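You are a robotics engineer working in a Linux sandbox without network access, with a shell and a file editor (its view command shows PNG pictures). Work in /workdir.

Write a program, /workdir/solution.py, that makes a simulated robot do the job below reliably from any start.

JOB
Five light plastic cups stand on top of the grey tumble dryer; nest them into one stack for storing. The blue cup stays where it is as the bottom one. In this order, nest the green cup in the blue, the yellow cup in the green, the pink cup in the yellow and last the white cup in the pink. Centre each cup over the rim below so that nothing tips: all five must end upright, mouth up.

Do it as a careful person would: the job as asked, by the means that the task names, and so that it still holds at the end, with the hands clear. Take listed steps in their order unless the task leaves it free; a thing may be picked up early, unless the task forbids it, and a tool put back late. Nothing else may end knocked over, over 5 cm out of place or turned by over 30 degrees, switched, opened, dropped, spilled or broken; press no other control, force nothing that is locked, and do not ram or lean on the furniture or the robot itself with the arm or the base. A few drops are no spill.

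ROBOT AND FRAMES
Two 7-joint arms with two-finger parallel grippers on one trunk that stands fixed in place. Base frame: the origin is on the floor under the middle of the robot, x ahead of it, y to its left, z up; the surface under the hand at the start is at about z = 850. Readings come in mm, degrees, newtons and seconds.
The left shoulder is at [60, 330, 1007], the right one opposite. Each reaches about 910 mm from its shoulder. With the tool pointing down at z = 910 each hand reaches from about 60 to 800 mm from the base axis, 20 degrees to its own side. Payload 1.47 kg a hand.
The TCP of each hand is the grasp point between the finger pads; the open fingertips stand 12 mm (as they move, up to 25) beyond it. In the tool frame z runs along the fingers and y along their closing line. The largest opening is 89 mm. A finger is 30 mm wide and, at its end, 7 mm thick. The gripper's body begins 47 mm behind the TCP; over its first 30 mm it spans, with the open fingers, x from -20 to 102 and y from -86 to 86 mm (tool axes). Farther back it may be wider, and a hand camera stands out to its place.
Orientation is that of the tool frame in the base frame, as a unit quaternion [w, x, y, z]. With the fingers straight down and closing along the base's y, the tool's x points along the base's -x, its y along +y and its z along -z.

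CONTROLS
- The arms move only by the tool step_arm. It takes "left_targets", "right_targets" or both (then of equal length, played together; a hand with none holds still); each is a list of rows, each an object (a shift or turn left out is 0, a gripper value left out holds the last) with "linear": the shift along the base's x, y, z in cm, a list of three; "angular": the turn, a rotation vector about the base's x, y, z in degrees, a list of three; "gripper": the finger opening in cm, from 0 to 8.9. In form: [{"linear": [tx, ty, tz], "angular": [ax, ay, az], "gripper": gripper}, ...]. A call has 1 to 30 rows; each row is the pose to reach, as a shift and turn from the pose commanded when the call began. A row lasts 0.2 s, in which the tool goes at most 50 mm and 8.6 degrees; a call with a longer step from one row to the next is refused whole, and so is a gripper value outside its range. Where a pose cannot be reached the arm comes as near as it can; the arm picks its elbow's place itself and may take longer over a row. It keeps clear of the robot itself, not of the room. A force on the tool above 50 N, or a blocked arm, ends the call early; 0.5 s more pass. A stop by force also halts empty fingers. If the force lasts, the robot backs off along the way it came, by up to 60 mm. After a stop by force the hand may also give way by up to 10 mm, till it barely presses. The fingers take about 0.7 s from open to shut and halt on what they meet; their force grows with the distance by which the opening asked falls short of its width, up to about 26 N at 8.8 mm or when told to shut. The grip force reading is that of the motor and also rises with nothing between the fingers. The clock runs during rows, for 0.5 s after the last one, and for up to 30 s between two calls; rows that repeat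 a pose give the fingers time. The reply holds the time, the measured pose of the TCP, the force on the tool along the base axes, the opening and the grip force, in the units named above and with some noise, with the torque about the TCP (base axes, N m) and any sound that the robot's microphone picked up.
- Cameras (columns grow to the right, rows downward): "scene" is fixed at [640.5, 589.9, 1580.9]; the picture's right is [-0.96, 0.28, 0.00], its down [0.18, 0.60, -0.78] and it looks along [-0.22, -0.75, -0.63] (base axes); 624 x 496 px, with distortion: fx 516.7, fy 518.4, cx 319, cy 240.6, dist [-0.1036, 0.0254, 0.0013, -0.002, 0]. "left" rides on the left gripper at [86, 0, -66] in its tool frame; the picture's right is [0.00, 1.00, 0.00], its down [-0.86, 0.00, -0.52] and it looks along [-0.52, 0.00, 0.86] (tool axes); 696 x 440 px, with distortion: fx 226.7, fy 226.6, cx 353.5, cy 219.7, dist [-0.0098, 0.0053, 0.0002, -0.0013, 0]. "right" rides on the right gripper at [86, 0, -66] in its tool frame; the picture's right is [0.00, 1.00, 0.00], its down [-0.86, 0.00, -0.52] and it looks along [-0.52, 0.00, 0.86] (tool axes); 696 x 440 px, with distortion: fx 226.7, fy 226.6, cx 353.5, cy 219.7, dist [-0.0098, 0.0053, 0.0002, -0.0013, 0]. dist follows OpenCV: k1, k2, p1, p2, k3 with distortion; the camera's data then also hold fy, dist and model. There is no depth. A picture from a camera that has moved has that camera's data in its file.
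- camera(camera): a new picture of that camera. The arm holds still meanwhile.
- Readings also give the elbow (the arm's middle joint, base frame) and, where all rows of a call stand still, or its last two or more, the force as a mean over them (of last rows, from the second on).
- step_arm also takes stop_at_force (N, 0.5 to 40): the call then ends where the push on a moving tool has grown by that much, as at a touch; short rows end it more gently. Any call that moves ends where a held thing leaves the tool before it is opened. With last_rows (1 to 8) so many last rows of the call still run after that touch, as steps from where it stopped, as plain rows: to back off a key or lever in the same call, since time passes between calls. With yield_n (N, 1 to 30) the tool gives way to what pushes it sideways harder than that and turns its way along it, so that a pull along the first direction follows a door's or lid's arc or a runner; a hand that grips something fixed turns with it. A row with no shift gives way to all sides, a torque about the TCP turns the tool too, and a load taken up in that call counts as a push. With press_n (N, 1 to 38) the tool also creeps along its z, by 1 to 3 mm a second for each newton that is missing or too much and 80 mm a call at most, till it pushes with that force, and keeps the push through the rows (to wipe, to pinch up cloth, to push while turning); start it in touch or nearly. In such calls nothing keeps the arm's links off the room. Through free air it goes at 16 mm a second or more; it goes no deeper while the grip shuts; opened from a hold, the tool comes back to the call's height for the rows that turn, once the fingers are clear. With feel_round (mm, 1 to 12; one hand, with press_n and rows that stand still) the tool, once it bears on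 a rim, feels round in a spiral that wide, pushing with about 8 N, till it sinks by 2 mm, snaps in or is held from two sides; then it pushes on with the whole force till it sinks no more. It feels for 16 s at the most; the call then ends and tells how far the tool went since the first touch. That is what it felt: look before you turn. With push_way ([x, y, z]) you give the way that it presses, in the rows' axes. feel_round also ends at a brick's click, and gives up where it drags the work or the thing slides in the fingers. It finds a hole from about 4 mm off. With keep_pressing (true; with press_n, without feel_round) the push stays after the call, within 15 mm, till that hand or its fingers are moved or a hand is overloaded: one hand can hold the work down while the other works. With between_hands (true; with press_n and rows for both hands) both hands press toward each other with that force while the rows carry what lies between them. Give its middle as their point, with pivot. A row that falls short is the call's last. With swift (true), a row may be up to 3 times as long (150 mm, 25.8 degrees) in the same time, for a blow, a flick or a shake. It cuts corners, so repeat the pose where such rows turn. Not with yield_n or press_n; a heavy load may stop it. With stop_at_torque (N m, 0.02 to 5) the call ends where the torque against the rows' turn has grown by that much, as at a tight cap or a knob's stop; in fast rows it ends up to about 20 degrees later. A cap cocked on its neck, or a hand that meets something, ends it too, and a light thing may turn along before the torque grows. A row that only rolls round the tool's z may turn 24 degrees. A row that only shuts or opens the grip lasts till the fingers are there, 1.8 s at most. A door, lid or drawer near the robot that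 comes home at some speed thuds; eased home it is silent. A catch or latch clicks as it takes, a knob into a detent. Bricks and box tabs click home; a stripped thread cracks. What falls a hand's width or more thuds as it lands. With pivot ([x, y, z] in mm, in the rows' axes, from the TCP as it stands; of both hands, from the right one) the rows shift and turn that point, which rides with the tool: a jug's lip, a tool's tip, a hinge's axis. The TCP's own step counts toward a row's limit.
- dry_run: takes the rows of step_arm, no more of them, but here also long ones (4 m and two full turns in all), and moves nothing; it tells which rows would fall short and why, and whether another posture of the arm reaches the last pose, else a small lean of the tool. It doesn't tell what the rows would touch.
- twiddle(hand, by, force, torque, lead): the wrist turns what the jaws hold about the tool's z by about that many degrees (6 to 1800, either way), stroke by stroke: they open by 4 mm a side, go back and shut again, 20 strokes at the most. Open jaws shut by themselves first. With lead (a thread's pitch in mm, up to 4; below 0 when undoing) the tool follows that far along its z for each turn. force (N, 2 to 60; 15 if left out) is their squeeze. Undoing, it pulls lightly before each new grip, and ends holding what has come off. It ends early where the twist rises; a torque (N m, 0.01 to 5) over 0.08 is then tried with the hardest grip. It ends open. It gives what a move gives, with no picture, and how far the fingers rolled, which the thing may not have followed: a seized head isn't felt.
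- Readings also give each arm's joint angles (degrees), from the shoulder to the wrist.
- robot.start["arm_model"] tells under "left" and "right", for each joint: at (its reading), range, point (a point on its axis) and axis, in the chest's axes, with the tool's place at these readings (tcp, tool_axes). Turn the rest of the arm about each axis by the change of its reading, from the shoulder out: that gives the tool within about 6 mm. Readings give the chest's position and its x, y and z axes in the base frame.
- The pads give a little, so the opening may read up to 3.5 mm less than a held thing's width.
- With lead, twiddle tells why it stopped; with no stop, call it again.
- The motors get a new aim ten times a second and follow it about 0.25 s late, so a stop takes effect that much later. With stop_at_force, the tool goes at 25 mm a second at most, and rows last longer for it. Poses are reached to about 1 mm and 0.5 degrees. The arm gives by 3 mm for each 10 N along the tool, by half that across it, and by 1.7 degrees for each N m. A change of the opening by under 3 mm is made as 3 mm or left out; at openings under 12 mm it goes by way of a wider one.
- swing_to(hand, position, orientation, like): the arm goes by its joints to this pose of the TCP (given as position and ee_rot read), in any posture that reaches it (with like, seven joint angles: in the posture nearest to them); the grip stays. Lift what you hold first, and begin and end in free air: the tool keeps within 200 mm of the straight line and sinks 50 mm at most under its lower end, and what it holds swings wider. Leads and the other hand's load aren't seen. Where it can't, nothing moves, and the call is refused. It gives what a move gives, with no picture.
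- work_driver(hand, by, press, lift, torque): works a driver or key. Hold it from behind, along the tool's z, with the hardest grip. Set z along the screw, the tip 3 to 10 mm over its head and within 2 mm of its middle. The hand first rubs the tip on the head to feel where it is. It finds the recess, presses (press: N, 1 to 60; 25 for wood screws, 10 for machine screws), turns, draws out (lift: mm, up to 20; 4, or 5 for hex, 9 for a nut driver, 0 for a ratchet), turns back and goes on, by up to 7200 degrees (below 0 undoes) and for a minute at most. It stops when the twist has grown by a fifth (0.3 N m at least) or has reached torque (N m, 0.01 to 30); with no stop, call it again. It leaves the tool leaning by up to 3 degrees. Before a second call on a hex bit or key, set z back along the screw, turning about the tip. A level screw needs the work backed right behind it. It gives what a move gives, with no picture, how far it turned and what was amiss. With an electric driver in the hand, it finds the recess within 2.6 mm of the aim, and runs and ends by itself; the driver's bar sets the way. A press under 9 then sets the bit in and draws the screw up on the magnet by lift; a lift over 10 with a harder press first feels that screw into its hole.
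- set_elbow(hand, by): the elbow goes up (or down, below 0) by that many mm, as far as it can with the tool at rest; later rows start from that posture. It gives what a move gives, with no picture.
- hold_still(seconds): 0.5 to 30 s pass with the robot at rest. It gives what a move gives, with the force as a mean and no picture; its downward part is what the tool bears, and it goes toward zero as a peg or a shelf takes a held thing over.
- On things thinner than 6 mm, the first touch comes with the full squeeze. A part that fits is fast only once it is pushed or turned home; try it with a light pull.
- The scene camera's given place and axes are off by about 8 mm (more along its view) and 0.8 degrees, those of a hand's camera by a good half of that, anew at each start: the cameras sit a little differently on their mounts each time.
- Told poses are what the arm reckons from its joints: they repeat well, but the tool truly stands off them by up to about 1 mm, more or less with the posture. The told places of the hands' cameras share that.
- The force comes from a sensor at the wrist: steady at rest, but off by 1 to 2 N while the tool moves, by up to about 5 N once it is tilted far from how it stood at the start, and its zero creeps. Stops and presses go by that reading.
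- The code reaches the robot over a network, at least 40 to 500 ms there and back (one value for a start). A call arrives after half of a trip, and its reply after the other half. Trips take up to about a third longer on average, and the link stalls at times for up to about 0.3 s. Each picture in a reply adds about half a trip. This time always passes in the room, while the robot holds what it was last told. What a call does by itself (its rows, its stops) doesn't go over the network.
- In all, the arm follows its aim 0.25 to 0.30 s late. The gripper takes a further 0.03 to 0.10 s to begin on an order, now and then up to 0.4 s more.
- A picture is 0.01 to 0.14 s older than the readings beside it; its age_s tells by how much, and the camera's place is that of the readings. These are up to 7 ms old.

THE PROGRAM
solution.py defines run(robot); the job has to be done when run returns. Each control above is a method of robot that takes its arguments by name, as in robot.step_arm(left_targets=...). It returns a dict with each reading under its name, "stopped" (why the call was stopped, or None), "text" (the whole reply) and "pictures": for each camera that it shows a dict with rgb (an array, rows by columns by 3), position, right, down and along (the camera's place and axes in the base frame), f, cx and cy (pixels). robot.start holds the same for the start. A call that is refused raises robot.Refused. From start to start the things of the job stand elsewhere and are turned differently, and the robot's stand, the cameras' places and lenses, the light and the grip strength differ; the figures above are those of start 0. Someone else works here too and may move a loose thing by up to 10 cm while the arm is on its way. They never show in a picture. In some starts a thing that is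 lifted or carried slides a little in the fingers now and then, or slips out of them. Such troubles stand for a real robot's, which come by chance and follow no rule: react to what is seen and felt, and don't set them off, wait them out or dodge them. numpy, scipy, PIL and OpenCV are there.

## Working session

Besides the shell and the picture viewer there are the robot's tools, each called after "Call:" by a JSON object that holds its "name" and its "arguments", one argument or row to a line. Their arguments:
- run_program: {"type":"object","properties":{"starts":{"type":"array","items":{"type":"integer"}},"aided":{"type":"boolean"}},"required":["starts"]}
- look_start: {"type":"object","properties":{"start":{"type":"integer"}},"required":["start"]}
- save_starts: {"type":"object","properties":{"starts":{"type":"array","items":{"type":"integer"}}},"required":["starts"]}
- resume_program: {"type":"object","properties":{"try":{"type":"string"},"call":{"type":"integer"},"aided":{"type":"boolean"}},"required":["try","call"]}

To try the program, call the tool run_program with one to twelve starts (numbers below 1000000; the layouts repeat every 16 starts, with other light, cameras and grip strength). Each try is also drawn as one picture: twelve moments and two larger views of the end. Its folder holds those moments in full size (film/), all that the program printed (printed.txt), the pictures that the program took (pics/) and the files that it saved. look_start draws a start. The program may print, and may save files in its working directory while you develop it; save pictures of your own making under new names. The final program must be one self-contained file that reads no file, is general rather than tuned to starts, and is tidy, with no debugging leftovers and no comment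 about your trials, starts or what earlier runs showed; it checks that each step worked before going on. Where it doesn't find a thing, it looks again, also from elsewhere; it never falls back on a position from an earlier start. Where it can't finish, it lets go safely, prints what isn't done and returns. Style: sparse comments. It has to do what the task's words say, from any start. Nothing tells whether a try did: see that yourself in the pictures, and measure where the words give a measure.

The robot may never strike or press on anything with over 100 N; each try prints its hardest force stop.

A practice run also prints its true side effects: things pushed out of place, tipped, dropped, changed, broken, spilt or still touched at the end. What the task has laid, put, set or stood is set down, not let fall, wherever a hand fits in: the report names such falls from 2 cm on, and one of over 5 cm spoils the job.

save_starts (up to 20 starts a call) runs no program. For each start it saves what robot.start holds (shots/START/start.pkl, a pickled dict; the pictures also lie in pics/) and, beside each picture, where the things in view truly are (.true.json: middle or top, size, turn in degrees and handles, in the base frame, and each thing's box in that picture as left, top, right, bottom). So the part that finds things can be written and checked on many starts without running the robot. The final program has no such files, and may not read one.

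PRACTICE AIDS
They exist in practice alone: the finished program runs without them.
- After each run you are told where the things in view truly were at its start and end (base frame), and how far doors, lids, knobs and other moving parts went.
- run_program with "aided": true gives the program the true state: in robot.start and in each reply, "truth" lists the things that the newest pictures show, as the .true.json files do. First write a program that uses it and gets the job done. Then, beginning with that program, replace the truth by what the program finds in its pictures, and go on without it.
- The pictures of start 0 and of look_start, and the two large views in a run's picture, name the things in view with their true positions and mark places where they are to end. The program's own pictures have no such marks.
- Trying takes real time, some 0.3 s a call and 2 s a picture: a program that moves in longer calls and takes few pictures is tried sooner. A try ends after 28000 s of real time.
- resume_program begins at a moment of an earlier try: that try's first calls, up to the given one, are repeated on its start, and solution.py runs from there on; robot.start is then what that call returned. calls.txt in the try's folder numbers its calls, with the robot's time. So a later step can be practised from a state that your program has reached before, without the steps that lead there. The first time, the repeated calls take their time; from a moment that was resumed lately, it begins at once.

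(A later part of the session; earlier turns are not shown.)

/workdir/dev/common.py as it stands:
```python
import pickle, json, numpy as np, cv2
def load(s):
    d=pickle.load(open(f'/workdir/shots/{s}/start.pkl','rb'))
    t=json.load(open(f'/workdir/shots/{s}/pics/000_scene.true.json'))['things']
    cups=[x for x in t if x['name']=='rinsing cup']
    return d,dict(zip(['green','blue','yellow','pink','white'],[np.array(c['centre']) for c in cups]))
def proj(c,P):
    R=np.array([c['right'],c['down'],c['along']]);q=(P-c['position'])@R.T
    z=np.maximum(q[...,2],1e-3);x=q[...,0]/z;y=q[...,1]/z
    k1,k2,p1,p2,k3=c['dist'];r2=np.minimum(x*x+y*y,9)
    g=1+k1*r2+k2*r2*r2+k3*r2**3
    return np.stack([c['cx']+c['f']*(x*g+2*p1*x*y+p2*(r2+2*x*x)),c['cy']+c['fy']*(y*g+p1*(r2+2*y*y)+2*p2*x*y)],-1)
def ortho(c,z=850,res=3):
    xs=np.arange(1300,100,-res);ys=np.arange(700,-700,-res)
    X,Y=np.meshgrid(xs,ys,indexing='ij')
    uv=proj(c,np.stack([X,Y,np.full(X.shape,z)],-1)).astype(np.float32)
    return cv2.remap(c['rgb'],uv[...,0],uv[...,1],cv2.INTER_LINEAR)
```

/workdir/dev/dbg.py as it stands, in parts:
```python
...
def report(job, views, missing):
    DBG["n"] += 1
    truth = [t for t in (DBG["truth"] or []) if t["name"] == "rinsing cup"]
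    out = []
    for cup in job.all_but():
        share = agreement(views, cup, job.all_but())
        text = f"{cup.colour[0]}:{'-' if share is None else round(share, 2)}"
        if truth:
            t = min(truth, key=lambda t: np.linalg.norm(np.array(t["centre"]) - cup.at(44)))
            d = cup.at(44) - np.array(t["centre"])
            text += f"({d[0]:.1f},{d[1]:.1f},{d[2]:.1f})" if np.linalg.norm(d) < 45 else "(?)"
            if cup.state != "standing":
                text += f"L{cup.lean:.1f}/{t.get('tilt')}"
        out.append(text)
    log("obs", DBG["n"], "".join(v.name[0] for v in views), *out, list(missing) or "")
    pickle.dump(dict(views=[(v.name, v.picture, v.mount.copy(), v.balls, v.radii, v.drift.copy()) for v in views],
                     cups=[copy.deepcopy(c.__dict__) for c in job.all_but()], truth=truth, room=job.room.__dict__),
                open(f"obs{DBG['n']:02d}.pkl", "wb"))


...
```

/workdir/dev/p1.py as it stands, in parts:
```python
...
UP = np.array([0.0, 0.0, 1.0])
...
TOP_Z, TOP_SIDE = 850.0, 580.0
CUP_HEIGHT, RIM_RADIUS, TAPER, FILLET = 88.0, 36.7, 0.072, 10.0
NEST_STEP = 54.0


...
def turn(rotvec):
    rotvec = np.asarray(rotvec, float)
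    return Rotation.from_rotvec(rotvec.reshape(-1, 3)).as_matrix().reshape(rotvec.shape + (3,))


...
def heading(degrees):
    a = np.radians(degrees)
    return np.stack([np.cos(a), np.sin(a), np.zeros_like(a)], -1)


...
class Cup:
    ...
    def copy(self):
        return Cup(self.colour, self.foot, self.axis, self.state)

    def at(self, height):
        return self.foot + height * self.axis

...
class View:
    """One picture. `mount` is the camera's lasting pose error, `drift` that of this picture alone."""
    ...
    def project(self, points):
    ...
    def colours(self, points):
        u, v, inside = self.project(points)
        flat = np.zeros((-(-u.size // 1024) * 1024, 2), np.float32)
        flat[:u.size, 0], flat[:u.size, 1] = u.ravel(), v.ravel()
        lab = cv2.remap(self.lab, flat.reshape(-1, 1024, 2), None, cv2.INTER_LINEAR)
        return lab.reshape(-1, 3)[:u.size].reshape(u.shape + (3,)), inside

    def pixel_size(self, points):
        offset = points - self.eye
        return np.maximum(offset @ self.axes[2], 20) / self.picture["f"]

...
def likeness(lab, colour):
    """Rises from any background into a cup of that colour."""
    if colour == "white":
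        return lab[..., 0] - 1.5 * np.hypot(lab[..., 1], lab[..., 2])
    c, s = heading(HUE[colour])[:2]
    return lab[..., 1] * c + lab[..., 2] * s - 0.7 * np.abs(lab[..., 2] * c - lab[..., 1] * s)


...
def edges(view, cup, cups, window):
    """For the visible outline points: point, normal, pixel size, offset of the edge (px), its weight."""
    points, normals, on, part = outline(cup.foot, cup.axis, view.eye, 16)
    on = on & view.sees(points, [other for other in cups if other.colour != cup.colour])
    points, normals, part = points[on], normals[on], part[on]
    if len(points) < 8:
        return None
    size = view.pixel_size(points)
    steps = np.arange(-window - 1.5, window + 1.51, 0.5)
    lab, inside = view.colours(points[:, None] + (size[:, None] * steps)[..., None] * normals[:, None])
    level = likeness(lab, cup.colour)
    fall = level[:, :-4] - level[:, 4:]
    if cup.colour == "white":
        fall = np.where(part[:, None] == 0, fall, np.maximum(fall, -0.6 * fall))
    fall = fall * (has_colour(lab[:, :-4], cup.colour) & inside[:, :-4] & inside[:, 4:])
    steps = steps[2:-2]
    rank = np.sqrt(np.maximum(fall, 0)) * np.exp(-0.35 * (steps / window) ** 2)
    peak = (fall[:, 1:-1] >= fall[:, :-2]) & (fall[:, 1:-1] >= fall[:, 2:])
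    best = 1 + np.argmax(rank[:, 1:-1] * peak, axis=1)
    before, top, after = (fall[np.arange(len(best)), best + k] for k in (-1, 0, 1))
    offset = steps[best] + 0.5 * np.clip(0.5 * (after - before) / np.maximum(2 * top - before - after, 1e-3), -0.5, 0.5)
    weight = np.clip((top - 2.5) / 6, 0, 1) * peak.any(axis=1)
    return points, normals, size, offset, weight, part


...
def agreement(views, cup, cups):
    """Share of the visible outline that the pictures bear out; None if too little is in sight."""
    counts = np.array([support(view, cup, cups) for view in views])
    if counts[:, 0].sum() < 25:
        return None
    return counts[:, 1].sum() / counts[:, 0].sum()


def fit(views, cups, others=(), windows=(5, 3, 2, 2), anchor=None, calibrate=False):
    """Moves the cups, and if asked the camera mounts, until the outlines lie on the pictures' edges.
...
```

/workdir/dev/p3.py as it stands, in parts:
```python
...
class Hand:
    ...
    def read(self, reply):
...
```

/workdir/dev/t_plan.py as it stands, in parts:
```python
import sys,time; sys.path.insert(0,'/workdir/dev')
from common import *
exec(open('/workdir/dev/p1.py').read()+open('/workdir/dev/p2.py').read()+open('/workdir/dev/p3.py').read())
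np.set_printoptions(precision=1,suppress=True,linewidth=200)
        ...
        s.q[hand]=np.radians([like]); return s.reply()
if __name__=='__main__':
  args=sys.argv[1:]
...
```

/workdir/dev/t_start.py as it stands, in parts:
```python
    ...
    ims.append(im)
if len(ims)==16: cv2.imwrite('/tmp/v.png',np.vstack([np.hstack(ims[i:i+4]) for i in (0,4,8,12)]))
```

```bash
cd /workdir && tail -n +22 runs/007_start0/log.txt; cat runs/007_start0/printed.txt | cut -c1-300
```

```text
[26 46s] plan green left [ -0.1 -1.7 -0.6 1.2 19.8 -39.5 -55.2 -8.3 -4.9 6.6] [0.6] [160. 56. 24. 254. 308. 33. 48. 39.] [5.1]
[26 46s] plan green right [ -0.2 -84. 53.4 -89.8 36.1 57.2 12.8 24.5 36.4 26.6] [2.1] [ 39. 55. 23. 197. 303. 32. 46. 38.] [7.7]
[30 56s] obs 3 ls b:0.86(-0.3,1.2,-0.0) g:0.99(-0.9,0.9,0.0) y:0.94(0.1,0.6,0.0) p:0.98(-0.9,3.9,-0.0) w:0.83(-1.0,0.6,0.0)
[32 57s] obs 4 l b:0.93(-1.9,0.5,-0.0) g:0.92(-1.0,0.8,-0.0) y:-(0.1,0.6,0.0) p:-(-0.4,4.1,-0.0) w:-(-1.0,0.6,0.0) ['yellow', 'pink', 'white']
[35 63s] gripped 73.3
[37 64s] obs 5 l b:0.97(-1.3,1.1,-0.0) g:0.85(-1.2,0.9,0.0)L0.3/1 y:-(0.1,0.6,0.0) p:-(-0.6,4.5,-0.0) w:-(-1.0,0.7,0.0) ['yellow', 'pink', 'white']
[37 64s] carry [-55.2 -8.3 -4.9 6.6] [0.2] [185. 69. 25. 254. 349. 50. 71. 40.]
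[42 70s] obs 6 lrs b:0.94(-0.9,0.5,-0.0) g:0.78(-0.5,0.6,-1.1)L0.1/0 y:0.97(-0.2,0.9,0.0) p:0.97(-1.3,0.5,-0.0) w:0.98(-0.1,1.1,0.0)
[47 73s] obs 7 lrs b:0.88(-0.7,0.8,-0.0) g:0.78(-0.1,0.5,-1.2)L0.2/0 y:0.9(-0.3,0.4,0.0) p:0.97(-1.5,-0.3,-0.0) w:0.91(-0.2,1.0,0.0)
[47 73s] off [-0.2 -0.3 9.8] 0.23322144853812993
[49 79s] STOP stopped in row 19 (left hand): the force on the tool changed by as much as was asked; the commanded pose now lies on the row's line, as far along as the tool got
[49 79s] resync [ 0.2 -0.3 2.3 -0.1 0.2 0.3]
[49 79s] depth 34.660890791881684 stopped in row 19 (left hand): the force on the tool changed by as much as was asked; the commanded pose now lies on the row's line, as far along as the tool got
[52 83s] travel left [0. 0. 0. 0. 0. 0. 0. 0. 0. 0. 0. 0.] [0.] [344. 180. 40. 236. 308. 112. 48. 40.] [1.8]
[54 89s] q err [ 0.6 0.1 -0.6 -0.2 -0.5 0.3 0.3]
[57 89s] obs 8 lrs b:0.66(-0.6,-0.2,-0.0) g:0.99(-0.4,-0.4,-0.6)L0.3/0 y:1.0(-0.1,0.9,0.0) p:0.98(-1.0,0.3,-0.0) w:0.98(-0.2,0.3,0.0)
[57 89s] plan yellow left [ -0. -5.3 9.1 -52.8 6.3 -49.4 -48.2 4.7 -8.1 2. ] [0.2] [321. 57. 26. 218. 308. 43. 47. 40.] [4.5]
[57 89s] plan yellow right [ 0. -13.2 -10. -27.1 7.1 68.6 16.3 -8.8 4.1 -0.6] [0.2] [ 48. 57. 25. 123. 303. 45. 46. 40.] [4.7]
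[61 96s] obs 9 ls b:0.76(-1.5,1.0,-0.0) g:1.0(-1.5,-0.1,-0.8)L0.3/0 y:0.95(-0.9,1.1,0.0) p:0.99(-2.4,1.9,-0.0) w:0.99(-0.8,1.9,0.0)
[63 98s] obs 10 l b:-(-1.2,1.2,-0.0) g:-(-1.5,-0.1,-0.8)L0.3/0 y:0.92(-0.8,0.6,0.0) p:-(-2.4,1.9,-0.0) w:1.0(-1.0,1.7,0.0) ['pink', 'green']
[66 104s] gripped 72.9
[68 106s] obs 11 l b:-(-1.9,0.7,-0.0) g:-(-1.5,-0.1,-0.8)L0.3/0 y:0.87(-0.5,0.1,-0.1)L0.1/0 p:-(-2.4,1.9,-0.0) w:1.0(-1.2,1.6,0.0) ['pink', 'green']
[68 106s] carry [-48.2 4.7 -8.1 2. ] [0.1] [322. 86. 26. 218. 315. 44. 62. 40.]
[73 110s] obs 12 lrs b:0.72(-0.6,0.5,-0.0) g:0.98(-1.3,-0.1,-0.7)L0.6/0 y:0.86(-0.5,0.7,-1.5)L0.2/0 p:0.99(-1.8,0.6,-0.0) w:0.86(-0.7,1.2,0.1)
[78 113s] obs 13 lrs b:0.74(-0.5,-0.2,-0.0) g:0.94(-0.4,-0.3,0.4)L0.8/0 y:0.82(-0.2,0.3,-1.3)L0.2/0 p:0.96(-1.3,0.1,-0.0) w:0.95(0.0,1.4,0.1)
[78 113s] off [-0.9 1. 9.2] 0.20142307929444445
[80 119s] depth 36.59260106196882 None
[83 123s] travel left [0. 0. 0. 0. 0. 0. 0. 0. 0. 0. 0. 0.] [0.] [324. 192. 41. 211. 308. 45. 49. 38.] [2.3]
[85 128s] q err [ 2. 0.1 -1.1 -0.1 -2. -0.2 1.3]
[88 128s] obs 14 lrs b:0.73(0.0,0.5,-0.0) g:0.75(-0.1,0.3,0.8)L1.2/0 y:1.0(-0.9,0.7,-0.1)L0.3/0 p:0.98(-1.1,0.7,-0.0) w:0.99(-0.1,0.4,0.1)
[88 128s] plan pink left [ -1.9 60.4 -16.1 59. 85.2 -9.1 -98.3 23.5 12.3 120.6] [35.6] [149. 41. 11. 98. 308. 5. 40. 5.] [13.9]
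[88 128s] plan pink right [ -0.1 -42.7 -3.6 20.1 60.7 -10. 5.9 45. -14.3 59.2] [11.8] [ 33. 55. 23. 168. 303. 137. 46. 27.] [9.8]
[92 139s] obs 15 rs b:0.9(-0.4,-0.2,-0.0) g:0.92(-0.5,-0.0,0.9)L1.2/0 y:1.0(-1.4,0.4,-0.1)L0.3/0 p:0.98(-1.5,0.2,-0.0) w:0.97(-0.6,0.4,0.1)
[94 141s] obs 16 r b:-(-0.4,-0.2,-0.0) g:-(-0.5,-0.0,0.9)L1.2/0 y:-(-1.4,0.4,-0.1)L0.3/0 p:1.0(-0.5,0.8,-0.0) w:-(-0.6,0.4,0.1) ['yellow', 'white']
[97 147s] gripped 71.9
[99 149s] obs 17 r b:-(-0.4,-0.2,-0.0) g:-(-0.5,-0.0,0.9)L1.2/0 y:-(-1.4,0.4,-0.1)L0.3/0 p:0.89(0.0,-1.8,-1.2)L3.9/0 w:-(-0.6,0.4,0.1) ['yellow', 'white']
[99 149s] carry [ 5.9 45. -14.3 59.2] [2.1] [ 35. 83. 21. 167. 341. 135. 46. 30.]
[104 156s] obs 18 lrs b:0.79(-0.8,-0.4,-0.0) g:0.77(-0.9,-0.2,0.8)L1.6/0 y:1.0(-1.5,0.8,0.0)L0.4/0 p:0.83(-1.5,-0.2,-0.5)L2.5/4 w:0.99(-0.8,0.4,0.1)
[109 160s] obs 19 lrs b:0.77(-0.6,-0.4,-0.0) g:0.76(-0.7,-0.0,1.0)L1.9/0 y:0.86(-1.4,1.0,0.8)L0.8/0 p:0.83(-1.4,-0.9,-1.5)L1.5/2 w:0.98(-0.7,0.5,0.1)
[109 160s] off [-0.4 -2.5 8.7] 1.4845248008630805
[113 162s] obs 20 lrs b:0.78(-0.5,-0.1,-0.0) g:0.76(-0.8,0.0,1.0)L2.2/0 y:0.83(-1.4,1.1,1.2)L1.1/0 p:0.83(-0.9,-1.5,-1.5)L0.2/4 w:0.98(-0.6,0.5,0.1)
[113 162s] off [-0.2 -0. 9.3] 0.1839610039808844
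[115 166s] STOP stopped in row 9 (right hand): the force on the tool changed by as much as was asked; the commanded pose now lies on the row's line, as far along as the tool got
[115 166s] resync [-0.1 0.2 30.8 0. -0. 0.4]
[115 166s] depth 6.236632814306176 stopped in row 9 (right hand): the force on the tool changed by as much as was asked; the commanded pose now lies on the row's line, as far along as the tool got
[116 168s] carry [ 5.9 45. -14.3 59.2] [0.7] [121. 214. 21. 165. 348. 184. 45. 38.]
[121 172s] obs 21 lrs b:0.78(-1.9,0.2,-0.0) g:0.79(-1.9,-0.2,1.1)L2.4/0 y:1.0(-1.7,0.9,0.4)L1.1/1 p:0.82(-0.9,-0.2,-0.6)L0.5/3 w:0.98(-0.9,0.3,0.1)
[126 176s] obs 22 lrs b:0.75(-1.7,0.1,-0.0) g:0.8(-1.7,0.0,1.2)L2.6/0 y:0.91(-1.5,1.0,0.5)L1.5/1 p:0.83(-1.0,-1.5,-1.3)L0.8/3 w:0.98(-0.7,0.4,0.1)
[126 176s] off [ 0.2 -2. 10.1] 0.7717756622939089
[130 178s] obs 23 lrs b:0.78(-1.6,-0.1,-0.0) g:0.79(-1.8,-0.1,1.2)L2.8/0 y:0.9(-1.7,0.7,0.5)L1.8/1 p:0.83(-0.8,-1.0,-1.4)L0.5/3 w:0.98(-0.7,0.4,0.1)
[130 178s] off [ 0.1 -0.3 10.1] 0.48135102437921956
[132 184s] STOP stopped in row 19 (right hand): the force on the tool changed by as much as was asked; the commanded pose now lies on the row's line, as far along as the tool got
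[132 184s] resync [ 0. -0.4 3.4 0. -0.2 -0.5]
[132 184s] depth 33.5679214250498 stopped in row 19 (right hand): the force on the tool changed by as much as was asked; the commanded pose now lies on the row's line, as far along as the tool got
[135 188s] travel right [ 0.3 -14.8 15.2 -4.2 -6.8 0.9 0. 43.7 2.9 -35. -1.9 -7.3] [0.3] [ 47. 180. 39. 183. 293. 204. 44. 39.] [2.7]
[136 189s] swing [ 0.5 0.8 -0.4 -0.1 -2.4 0.1 1.9] [-0. 0.5 0.5]
[137 190s] swing [ 0.2 0.3 -0.2 0. -1.2 -0.1 0.9] [-0. 0.5 0.4]
[139 195s] q err [ 1.1 -0. -0.5 0. -1.1 -0. 0.7]
[142 195s] obs 24 lrs b:0.72(-0.1,0.7,-0.0) g:0.71(0.1,1.1,2.9)L2.9/0 y:0.78(-0.6,1.6,0.2)L2.1/1 p:1.0(-0.9,0.5,-1.5)L0.6/1 w:0.99(0.2,1.3,0.1)
[142 195s] plan white left [ -0.2 1.5 1.5 -33.9 19.1 -70.5 -46.7 -1.2 0.2 -1.5] [0.6] [302. 56. 24. 115. 308. 43. 48. 40.] [4.7]
[142 195s] plan white right [ -0. -24.8 2.7 -46.9 17.9 53.1 29.2 4.4 -1.4 0.1] [0.6] [ 46. 56. 24. 183. 293. 35. 38. 39.] [5.]
[143 198s] swing [ 0.8 -0.3 -0.2 0.5 -0.3 -0.9 0.3] [-0.3 0.2 -0.2]
[147 203s] obs 25 ls b:0.79(-0.3,0.7,-0.0) g:0.94(-0.7,-0.3,2.1)L2.5/0 y:0.89(-1.4,0.9,-0.2)L2.2/1 p:1.0(-1.7,-0.3,-1.5)L0.6/1 w:0.97(-0.8,0.9,0.1)
[149 205s] obs 26 l b:0.71(-0.3,1.0,-0.0) g:-(0.6,1.2,2.1)L2.5/0 y:-(-1.4,0.9,-0.2)L2.2/1 p:-(-1.7,-0.3,-1.5)L0.6/1 w:0.85(-0.9,0.5,0.1) ['pink']
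[152 211s] gripped 73.3
[154 213s] obs 27 l b:0.69(0.1,0.8,-0.0) g:-(0.9,1.0,2.1)L2.5/0 y:-(-1.4,0.9,-0.2)L2.2/1 p:-(-1.7,-0.3,-1.5)L0.6/1 w:0.62(-3.0,4.6,-3.3)L4.7/0 ['pink']
[154 213s] carry [-46.7 -1.2 0.2 -1.5] [0.2] [307. 79. 24. 113. 334. 58. 61. 40.]
[159 219s] obs 28 lrs b:0.7(-0.0,1.5,-0.0) g:0.74(-0.1,1.6,2.8)L2.4/0 y:0.81(-0.7,1.7,-0.2)L2.2/1 p:0.99(-1.3,0.1,-1.6)L0.6/1 w:0.57(-0.4,0.2,-0.6)L5.0/5
[164 222s] obs 29 lrs b:0.65(0.4,0.1,-0.0) g:0.81(-0.1,-0.3,3.3)L2.4/0 y:0.76(-0.6,-0.5,-0.6)L2.0/1 p:0.95(-1.1,0.6,-0.2)L0.6/1 w:0.59(-0.7,0.3,0.0)L1.1/1
[164 222s] off [0. 0.3 9.2] 1.0856933827759718
[166 228s] depth 35.19622647291885 None
[169 232s] travel left [0. 0. 0. 0. 0. 0. 0. 0. 0. 0. 0. 0.] [0.] [341. 192. 38. 196. 308. 42. 48. 39.] [2.]
[171 237s] q err [-0.2 -0.2 -0. 0.2 0.4 -0. -0.3]
[174 237s] obs 30 lrs b:0.72(-0.2,0.3,-0.0) g:0.66(-0.0,1.2,3.7)L2.7/0 y:0.76(-0.7,1.3,1.0)L2.1/1 p:0.77(-0.1,0.7,1.3)L1.2/1 w:0.78(-0.4,1.8,0.9)L0.3/1
```

View /workdir/runs/007_start0/film.png

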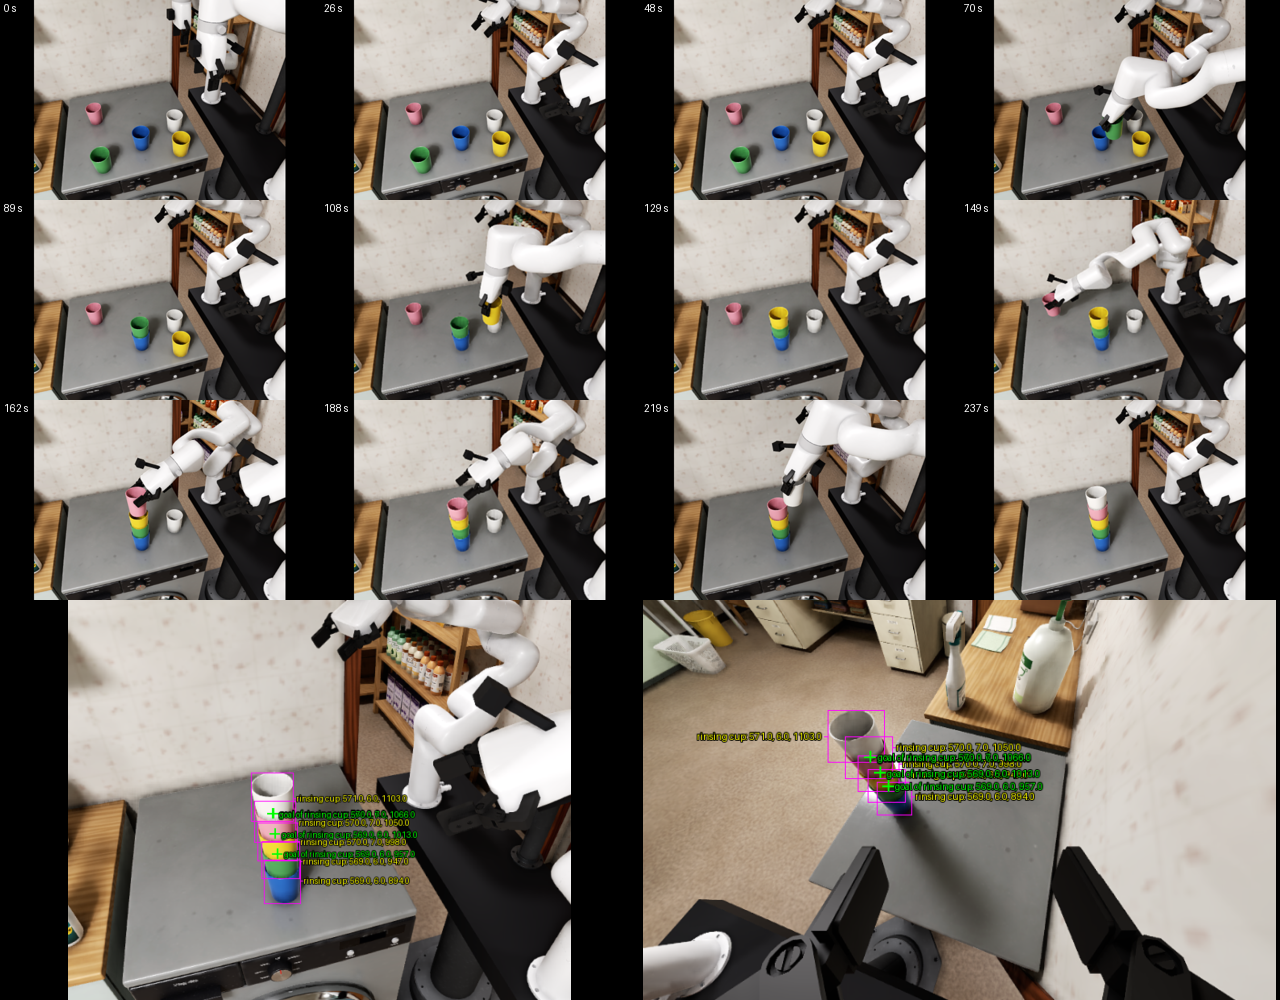

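```bash
cd /workdir && cat > dev/ov.py <<'E'
import sys,time; sys.path.insert(0,'/workdir/dev')
from common import *
exec(open('/workdir/dev/p1.py').read()+open('/workdir/dev/p2.py').read())
np.set_printoptions(precision=1,suppress=True,linewidth=200)
import glob
def loadobs(run,n):
    d=pickle.load(open(glob.glob(f'/workdir/runs/{int(run):03d}_*')[0]+f'/obs{int(n):02d}.pkl','rb'))
    V=[];M={}
    for name,p,m,b,r,dr in d['views']:
        v=View(name,p,M.setdefault(name,m.copy()),b,r); v.drift=dr.copy(); V.append(v)
    C=[Cup(c['colour'],c['foot'],c['axis'],c['state']) for c in d['cups']]
    return V,C,d
def crop(v,cups,focus,size=480,span=95):
    u,w,_=v.project(focus[None]); half=int(np.clip(span/v.pixel_size(focus[None])[0],25,260)); k=size/(2*half)
    x0,y0=u[0]-half,w[0]-half
    im=cv2.warpAffine(np.asarray(v.picture['rgb'])[...,::-1].copy(),np.array([[k,0,-k*x0],[0,k,-k*y0]]),(size,size),flags=cv2.INTER_CUBIC)
    for c in cups:
        e=edges(v,c,cups,3)
        if e is None: continue
        P,N,s,o,wt,part=e[:6]
        a,b,_=v.project(P); a2,b2,_=v.project(P+(s*o)[:,None]*N)
        for i in range(len(P)):
            p=(int((a[i]-x0)*k*4),int((b[i]-y0)*k*4)); q=(int((a2[i]-x0)*k*4),int((b2[i]-y0)*k*4))
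            cv2.circle(im,p,5,(255,255,0) if wt[i]>.3 else (0,0,255),-1,cv2.LINE_AA,2)
            if wt[i]>.3: cv2.line(im,p,q,(255,0,255),1,cv2.LINE_AA,2)
    return im
if __name__=='__main__':
    ims=[]
    for a in sys.argv[1:]:
        run,n,col=a.split(':'); V,C,d=loadobs(run,n)
        c=[c for c in C if c.colour[0]==col][0]
        for v in V: 
            im=crop(v,C,c.at(35)); cv2.putText(im,a+' '+v.name,(5,15),0,.5,(0,255,0),1); ims.append(im)
    while len(ims)%3: ims.append(np.zeros_like(ims[0]))
    cv2.imwrite('/tmp/v.png',np.vstack([np.hstack(ims[i:i+3]) for i in range(0,len(ims),3)]))
E
python3 dev/ov.py 7:17:p 7:27:w 7:5:g 7:20:p 7:28:w
```

```text
(no output)
```

View /tmp/v.png

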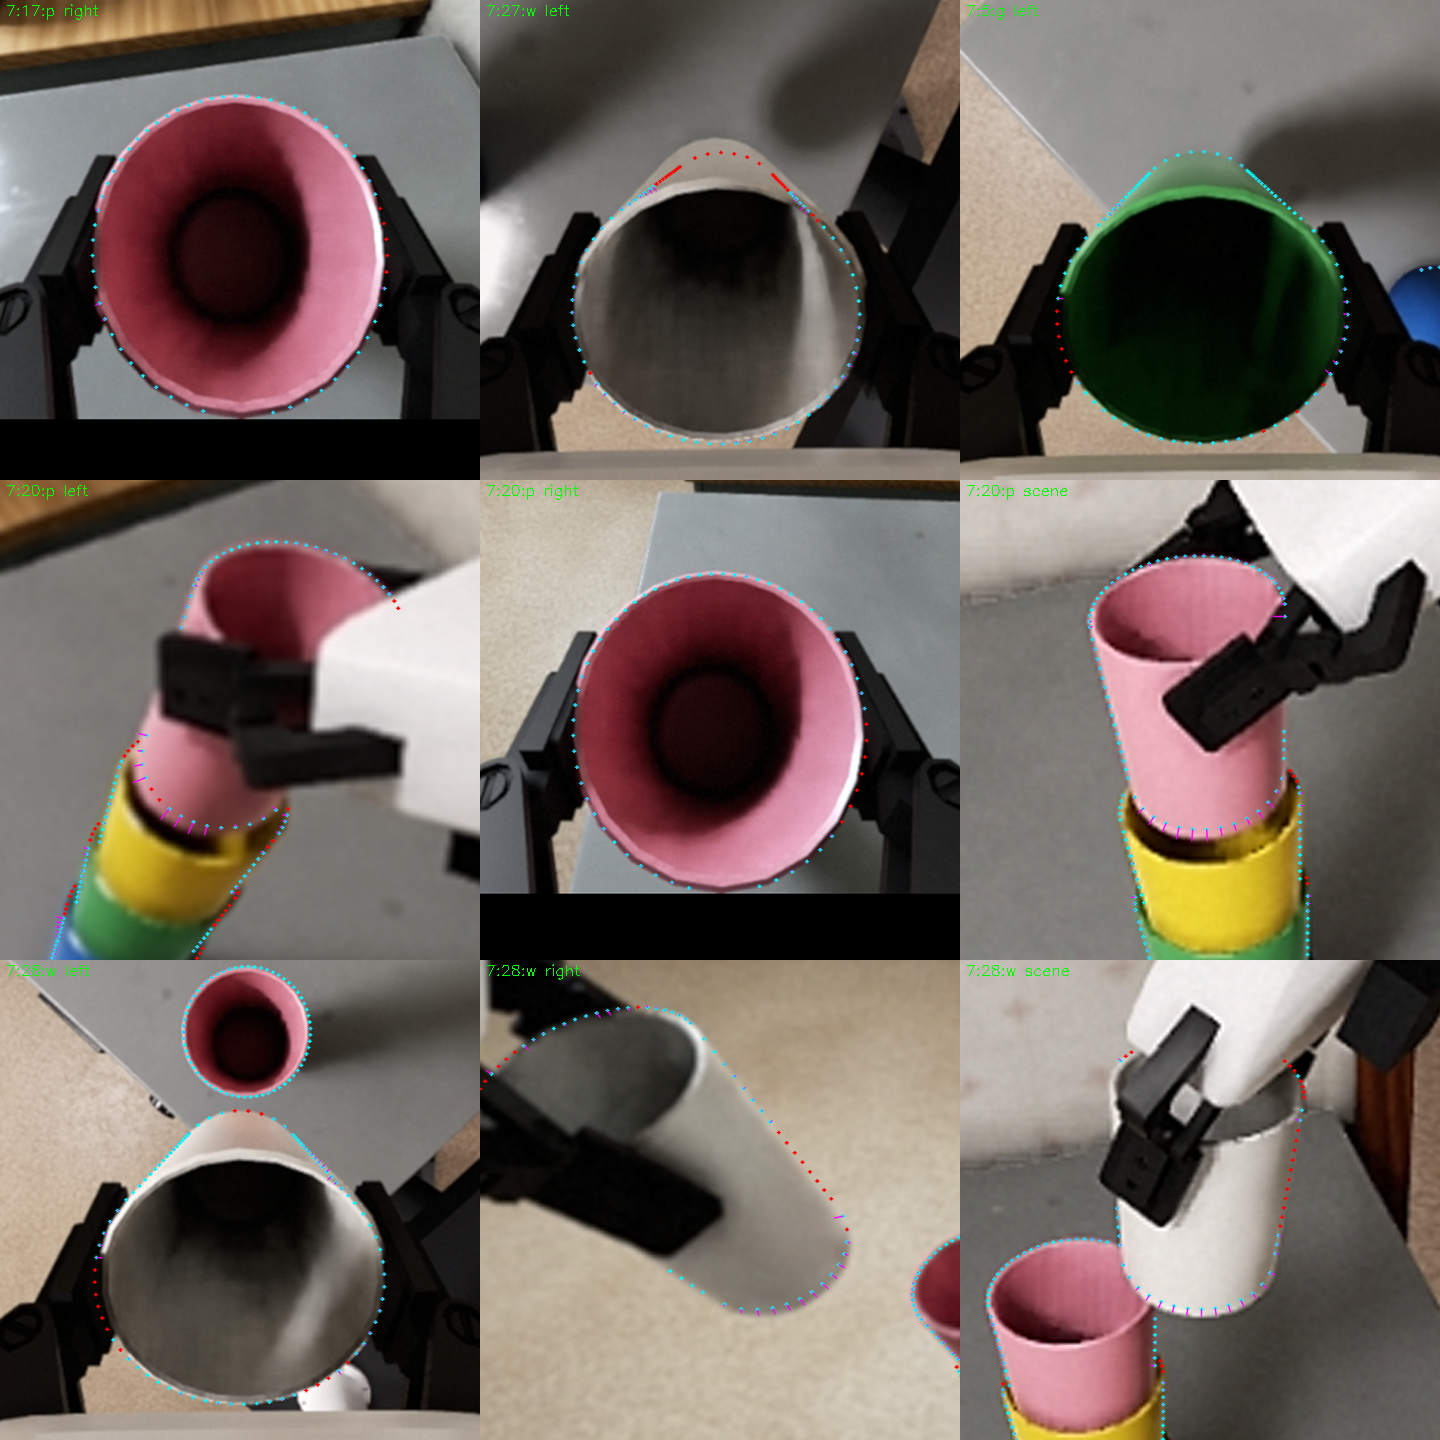

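```bash
cd /workdir && python3 -c "
import json
for s in range(16):
    t=json.load(open(f'/workdir/shots/{s}/pics/000_scene.true.json'))['things']
    print(s,set(tuple(x['size']) for x in t if x['name']=='rinsing cup'),end=' ')
" ; cat > dev/t_prof.py <<'E'
exec(open('/workdir/dev/ov.py').read().split("if __name__")[0])
def stats(obs):
    res={}
    for run,n in obs:
        V,C,d=loadobs(run,n)
        fit(V,C,windows=(5,3,2,2,2))
        for c in C:
            if c.state=='nested' or (c.colour=='blue' and any(x.state=='nested' for x in C)): continue
            for v in V:
                e=edges(v,c,C,3)
                if e is None: continue
                P,N,s,o,w,part=e[:6]; h=(P-c.foot)@c.axis
                for k in range(len(P)):
                    if w[k]<.5: continue
                    key=('near' if s[k]<0.9 else 'far', 'rim' if part[k]==0 else f'side{int(h[k]//22)}' if part[k]==1 else f'foot{int(-N[k]@c.axis*3)}')
                    res.setdefault(key,[]).append(o[k]*s[k])
    return ' '.join(f'{k[0][0]}.{k[1]}:{np.median(v):.2f}({len(v)})' for k,v in sorted(res.items()))
obs=[(7,n) for n in (2,3,6,7,9,12,13,15,18,19,20,21,25,28,29)]
for RIM_RADIUS,TAPER,FILLET,CUP_HEIGHT in eval(sys.argv[1]):
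    print(RIM_RADIUS,TAPER,FILLET,CUP_HEIGHT,stats(obs))
E
python3 dev/t_prof.py "[(36.7,.072,10,88),(36.4,.072,6,88),(36.4,.065,4,88),(36.2,.065,4,88),(36.4,.065,2,88)]"
```

```text
0 {(74.0, 72.0, 88.0)} 1 {(74.0, 72.0, 88.0)} 2 {(74.0, 72.0, 88.0)} 3 {(74.0, 72.0, 88.0)} 4 {(74.0, 72.0, 88.0)} 5 {(74.0, 72.0, 88.0)} 6 {(74.0, 72.0, 88.0)} 7 {(74.0, 72.0, 88.0)} 8 {(74.0, 72.0, 88.0)} 9 {(74.0, 72.0, 88.0)} 10 {(74.0, 72.0, 88.0)} 11 {(74.0, 72.0, 88.0)} 12 {(74.0, 72.0, 88.0)} 13 {(74.0, 72.0, 88.0)} 14 {(74.0, 72.0, 88.0)} 15 {(74.0, 72.0, 88.0)} 36.7 0.072 10 88 f.foot0:0.28(266) f.foot1:1.04(588) f.foot2:2.06(140) f.rim:0.08(2130) f.side0:0.04(307) f.side1:0.05(704) f.side2:0.04(655) f.side3:0.14(517) n.foot0:0.17(32) n.foot1:0.84(8) n.rim:-0.02(809) n.side0:0.16(26) n.side1:0.09(68) n.side2:0.02(80) n.side3:-0.03(78)
36.4 0.072 6 88 f.foot0:0.06(267) f.foot1:0.29(577) f.foot2:1.06(138) f.rim:0.15(2119) f.side0:0.31(459) f.side1:0.33(564) f.side2:0.29(656) f.side3:0.41(518) n.foot0:-0.01(28) n.foot1:-0.01(4) n.rim:0.03(817) n.side0:0.19(39) n.side1:0.16(54) n.side2:0.06(80) n.side3:-0.02(78)
36.4 0.065 4 88 f.foot0:-0.50(268) f.foot1:-0.51(582) f.foot2:0.12(116) f.rim:0.04(2106) f.side0:-0.12(463) f.side1:0.02(703) f.side2:0.17(522) f.side3:0.38(518) n.foot0:-0.21(32) n.rim:0.02(809) n.side0:0.11(38) n.side1:0.06(68) n.side2:-0.00(65) n.side3:0.02(77)
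36.2 0.065 4 88 f.foot0:-0.37(266) f.foot1:-0.30(584) f.foot2:0.38(118) f.rim:0.11(2100) f.side0:0.02(464) f.side1:0.17(703) f.side2:0.35(522) f.side3:0.55(520) n.foot0:-0.22(32) n.rim:0.04(815) n.side0:0.16(38) n.side1:0.11(68) n.side2:0.04(65) n.side3:0.02(77)
36.4 0.065 2 88 f.foot0:-0.84(266) f.foot1:-1.05(584) f.foot2:-0.39(112) f.rim:0.01(2106) f.side0:-0.14(617) f.side1:0.06(558) f.side2:0.17(523) f.side3:0.41(520) n.foot0:-0.44(28) n.rim:0.02(808) n.side0:0.13(51) n.side1:0.04(55) n.side2:0.01(65) n.side3:0.01(77)
```

```bash
cd /workdir && python3 - <<'E'
s=open('dev/p1.py').read()
s=s.replace("    offset = steps[best] + 0.5 *","    offset = steps[best] - BLOOM + 0.5 *")
s=s.replace("NEST_STEP = 54.0\n","NEST_STEP = 52.5\nBLOOM = 0.2  # pixels by which a cup looks larger than it is\n")
open('dev/p1.py','w').write(s)
E
cat > dev/t_held.py <<'E'
exec(open('/workdir/dev/ov.py').read().split("if __name__")[0])
def ev(sets,verbose=False):
    rng=np.random.default_rng(0);E=[]
    for run,first,obs in sets:
        V,C,d=loadobs(run,first); name=V[0].name; a_cam=V[0].axes@UP
        for n in obs:
            V,C,d=loadobs(run,n)
            for v in V: v.drift[:]=0
            c=[c for c in C if c.state=='held'][0]; own=[v for v in V if v.name==name][0]
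            true_axis=a_cam@own.axes
            t=min(d['truth'],key=lambda t:np.linalg.norm(np.array(t['centre'])-c.at(44)))
            rim=c.at(74); c.axis=turn(np.radians(rng.normal(size=3)*PERT))@true_axis; c.foot=rim-74*c.axis+rng.normal(size=3)*PERT*.7
            fit(V,[c],[o for o in C if o is not c],(20,12,7)); fit(V,C)
            E.append(np.r_[np.degrees(c.axis-true_axis)[:2],c.at(44)-t['centre'],agreement(V,c,C)*10])
            if verbose: print(run,n,c.colour,E[-1])
    E=np.array(E); return 'rms',np.sqrt((E**2).mean(0)).round(2).tolist(),'mean',E.mean(0).round(2).tolist()
sets=[(7,5,(6,7)),(7,11,(12,13)),(7,17,(18,19,20,21,22,23)),(7,27,(28,29))]
if __name__=='__main__':
  for RIM_RADIUS,TAPER,FILLET,CUP_HEIGHT,BLOOM in eval(sys.argv[1]):
    for PERT in (0,3):
        print(RIM_RADIUS,TAPER,FILLET,CUP_HEIGHT,BLOOM,PERT,*ev(sets,len(sys.argv)>2))
E
python3 dev/t_held.py "[(36.7,.072,10,88,0),(36.4,.072,5,88,.2),(36.3,.07,5,88,.2),(36.2,.068,4.5,88,.2),(36.4,.072,5,88.5,.2),(36.1,.068,4.5,88,.3)]"; python3 dev/t_prof.py "[(36.4,.072,5,88),(36.3,.07,4.5,88)]"
```

```text
36.7 0.072 10 88 0 0 rms [0.24, 2.27, 0.83, 0.78, 1.15, 7.86] mean [-0.09, 1.67, -0.72, -0.18, -1.06, 7.81]
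36.7 0.072 10 88 0 3 rms [0.23, 2.26, 0.84, 0.78, 1.15, 7.86] mean [-0.09, 1.65, -0.73, -0.17, -1.05, 7.81]
36.4 0.072 5 88 0.2 0 rms [0.29, 1.5, 0.81, 0.48, 0.92, 8.5] mean [-0.16, 1.04, -0.68, -0.02, -0.81, 8.45]
36.4 0.072 5 88 0.2 3 rms [0.28, 1.54, 0.81, 0.49, 0.93, 8.51] mean [-0.15, 1.07, -0.68, -0.02, -0.81, 8.46]
36.3 0.07 5 88 0.2 0 rms [0.29, 1.45, 0.81, 0.45, 0.86, 8.49] mean [-0.11, 0.96, -0.68, 0.0, -0.72, 8.44]
36.3 0.07 5 88 0.2 3 rms [0.29, 1.47, 0.8, 0.46, 0.86, 8.49] mean [-0.12, 0.96, -0.67, 0.0, -0.72, 8.44]
36.2 0.068 4.5 88 0.2 0 rms [0.29, 1.42, 0.81, 0.44, 0.8, 8.5] mean [-0.07, 0.87, -0.67, 0.01, -0.6, 8.45]
36.2 0.068 4.5 88 0.2 3 rms [0.29, 1.45, 0.81, 0.46, 0.79, 8.51] mean [-0.08, 0.88, -0.67, 0.01, -0.6, 8.47]
36.4 0.072 5 88.5 0.2 0 rms [0.26, 1.53, 0.83, 0.48, 1.23, 8.53] mean [-0.14, 1.07, -0.7, -0.03, -1.17, 8.48]
36.4 0.072 5 88.5 0.2 3 rms [0.26, 1.55, 0.83, 0.5, 1.24, 8.54] mean [-0.14, 1.07, -0.7, -0.03, -1.17, 8.49]
36.1 0.068 4.5 88 0.3 0 rms [0.31, 1.41, 0.82, 0.44, 0.77, 8.55] mean [-0.06, 0.84, -0.67, -0.03, -0.57, 8.51]
36.1 0.068 4.5 88 0.3 3 rms [0.3, 1.44, 0.83, 0.45, 0.77, 8.56] mean [-0.06, 0.86, -0.67, -0.03, -0.56, 8.51]
36.4 0.072 5 88 f.foot0:-0.32(264) f.foot1:-0.38(570) f.foot2:0.39(138) f.rim:-0.04(2124) f.side0:0.00(462) f.side1:-0.01(703) f.side2:0.01(523) f.side3:0.02(516) n.foot0:-0.07(32) n.rim:0.00(815) n.side0:0.23(38) n.side1:0.11(68) n.side2:0.04(64) n.side3:-0.01(78)
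36.3 0.07 4.5 88 f.foot0:-0.43(263) f.foot1:-0.51(574) f.foot2:0.28(132) f.rim:-0.03(2124) f.side0:-0.02(463) f.side1:-0.01(703) f.side2:0.06(523) f.side3:0.13(519) n.foot0:-0.13(32) n.rim:0.02(813) n.side0:0.21(38) n.side1:0.07(68) n.side2:0.06(65) n.side3:0.01(78)
```

```bash
cd /workdir && sed -i 's/= 88.0, 36.7, 0.072, 10.0/= 88.0, 36.35, 0.072, 5.5/' dev/p1.py && python3 dev/t_held.py "[(36.35,.072,5.5,88,.2)]" v | head -13; grep -n "p:" runs/007_start0/log.txt | head -0; python3 - <<'E'
exec(open('/workdir/dev/ov.py').read().split("if __name__")[0])
for n in range(16,25):
    V,C,d=loadobs(7,n); c=[c for c in C if c.colour=='pink'][0]
    t=min(d['truth'],key=lambda t:np.linalg.norm(np.array(t['centre'])-c.at(44)))
    v=[v for v in V if v.name=='right'][0]
    if n==17: a=v.axes@UP
    print(n,t,(v.axes@(np.array(t['centre'])-v.picture['position'])), np.degrees(a@v.axes)[:2] if n>=17 else '')
E
```

```text
7 6 green [-0.2 -0.3 -0.3  0.4 -0.9  7.9]
7 7 green [-0.5 -0.4  0.   0.2 -0.9  8.3]
7 12 yellow [ 0.1 -0.3 -0.4  0.5 -1.6  8.9]
7 13 yellow [ 0.1  0.  -0.  -0.  -1.2  8.9]
7 18 pink [ 0.1  1.2 -1.5  0.5 -0.1  9.4]
7 19 pink [-0.2  2.2 -1.3 -0.2 -1.   8.8]
7 20 pink [-0.4  2.1 -0.9 -0.8 -1.   8.7]
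7 21 pink [ 0.1  1.4 -0.9  0.6 -0.3  9.3]
7 22 pink [-0.5  1.8 -1.  -0.6 -0.9  8.7]
7 23 pink [-0.4  2.1 -0.8 -0.3 -0.9  8.6]
7 28 white [ 0.1  1.4 -0.3  0.  -0.6  6.7]
7 29 white [-0.1  0.3 -0.6  0.2  0.2  6.5]
36.35 0.072 5.5 88 0.2 0 rms [0.29, 1.37, 0.8, 0.42, 0.88, 8.45] mean [-0.15, 0.95, -0.66, 0.03, -0.75, 8.4]
16 {'name': 'rinsing cup', 'centre': [759.0, -212.0, 894.0], 'size': [74.0, 72.0, 88.0], 'yaw': -115.0, 'tilt': 0, 'foot_top_z': [850.0, 938.0]} [  0.   75.  167.7] 
17 {'name': 'rinsing cup', 'centre': [759.0, -211.0, 954.0], 'size': [74.0, 72.0, 88.0], 'yaw': -115.0, 'tilt': 0, 'foot_top_z': [910.0, 998.0]} [ -0.3  53.1 127.4] [-0.  0.]
18 {'name': 'rinsing cup', 'centre': [450.0, -9.0, 1128.0], 'size': [74.0, 72.0, 88.0], 'yaw': -99.0, 'tilt': 4, 'foot_top_z': [1081.0, 1176.0]} [  0.5  52.8 128.2] [ 2.2 -3. ]
19 {'name': 'rinsing cup', 'centre': [571.0, 3.0, 1099.0], 'size': [74.0, 72.0, 88.0], 'yaw': -99.0, 'tilt': 2, 'foot_top_z': [1053.0, 1144.0]} [  0.6  52.5 127.3] [-0.2 -2.3]
20 {'name': 'rinsing cup', 'centre': [571.0, 5.0, 1100.0], 'size': [74.0, 72.0, 88.0], 'yaw': -99.0, 'tilt': 4, 'foot_top_z': [1053.0, 1146.0]} [ -0.1  52.9 127.4] [ 0.2 -3.7]
21 {'name': 'rinsing cup', 'centre': [448.0, -9.0, 1130.0], 'size': [74.0, 72.0, 88.0], 'yaw': -99.0, 'tilt': 3, 'foot_top_z': [1084.0, 1177.0]} [  0.7  53.2 127.7] [ 0.3 -3. ]
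22 {'name': 'rinsing cup', 'centre': [571.0, 5.0, 1099.0], 'size': [74.0, 72.0, 88.0], 'yaw': -99.0, 'tilt': 3, 'foot_top_z': [1053.0, 1145.0]} [ -0.2  52.7 127.5] [-0.  -2.8]
23 {'name': 'rinsing cup', 'centre': [571.0, 6.0, 1099.0], 'size': [74.0, 72.0, 88.0], 'yaw': -99.0, 'tilt': 3, 'foot_top_z': [1052.0, 1145.0]} [  0.3  53.  127.4] [ 0.5 -2.9]
24 {'name': 'rinsing cup', 'centre': [571.0, 6.0, 1051.0], 'size': [74.0, 72.0, 88.0], 'yaw': -98.0, 'tilt': 1, 'foot_top_z': [1006.0, 1095.0]} [-188.7  -81.7  428.4] [1.6 0.4]
```

```bash
cd /workdir && python3 - <<'E'
exec(open('/workdir/dev/ov.py').read().split("if __name__")[0])
img=np.full((900,1200,3),255,np.uint8)
for row,(n,col) in enumerate([(4,'green'),(10,'yellow'),(16,'pink'),(17,'pink'),(26,'white'),(11,'yellow')]):
    V,C,d=loadobs(7,n); c=[c for c in C if c.colour==col][0]
    t=min(d['truth'],key=lambda t:np.linalg.norm(np.array(t['centre'])-c.at(44)))
    v=V[0]; c.axis=UP.copy(); c.foot=np.array(t['centre'])-44*UP; st=c.state; c.state='standing'; fit(V,[c],windows=(8,5,3,2,2))
    ang=np.arange(0,360,1.5); out=heading(ang+t['yaw']); steps=np.arange(-4,4,.1)
    P=c.rim+(RIM_RADIUS+steps)[None,:,None]*out[:,None]
    lab,ins=v.colours(P); L=likeness(lab,col); f=L[:,:-8]-L[:,8:]; k=f.argmax(1); r=steps[k+4]
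    y0=75+150*row
    for m in (-1,0,1): cv2.line(img,(0,y0-40*m),(1200,y0-40*m),(200,200,200))
    for a,x,w in zip(ang,r,f.max(1)):
        if w>5: cv2.circle(img,(int(a*3.3),int(y0-40*x)),2,(0,0,200),-1)
    cv2.putText(img,f'{n} {col}',(5,y0-50),0,.6,(0,0,0))
cv2.imwrite('/tmp/v.png',img)
E
```

```text
(no output)
```

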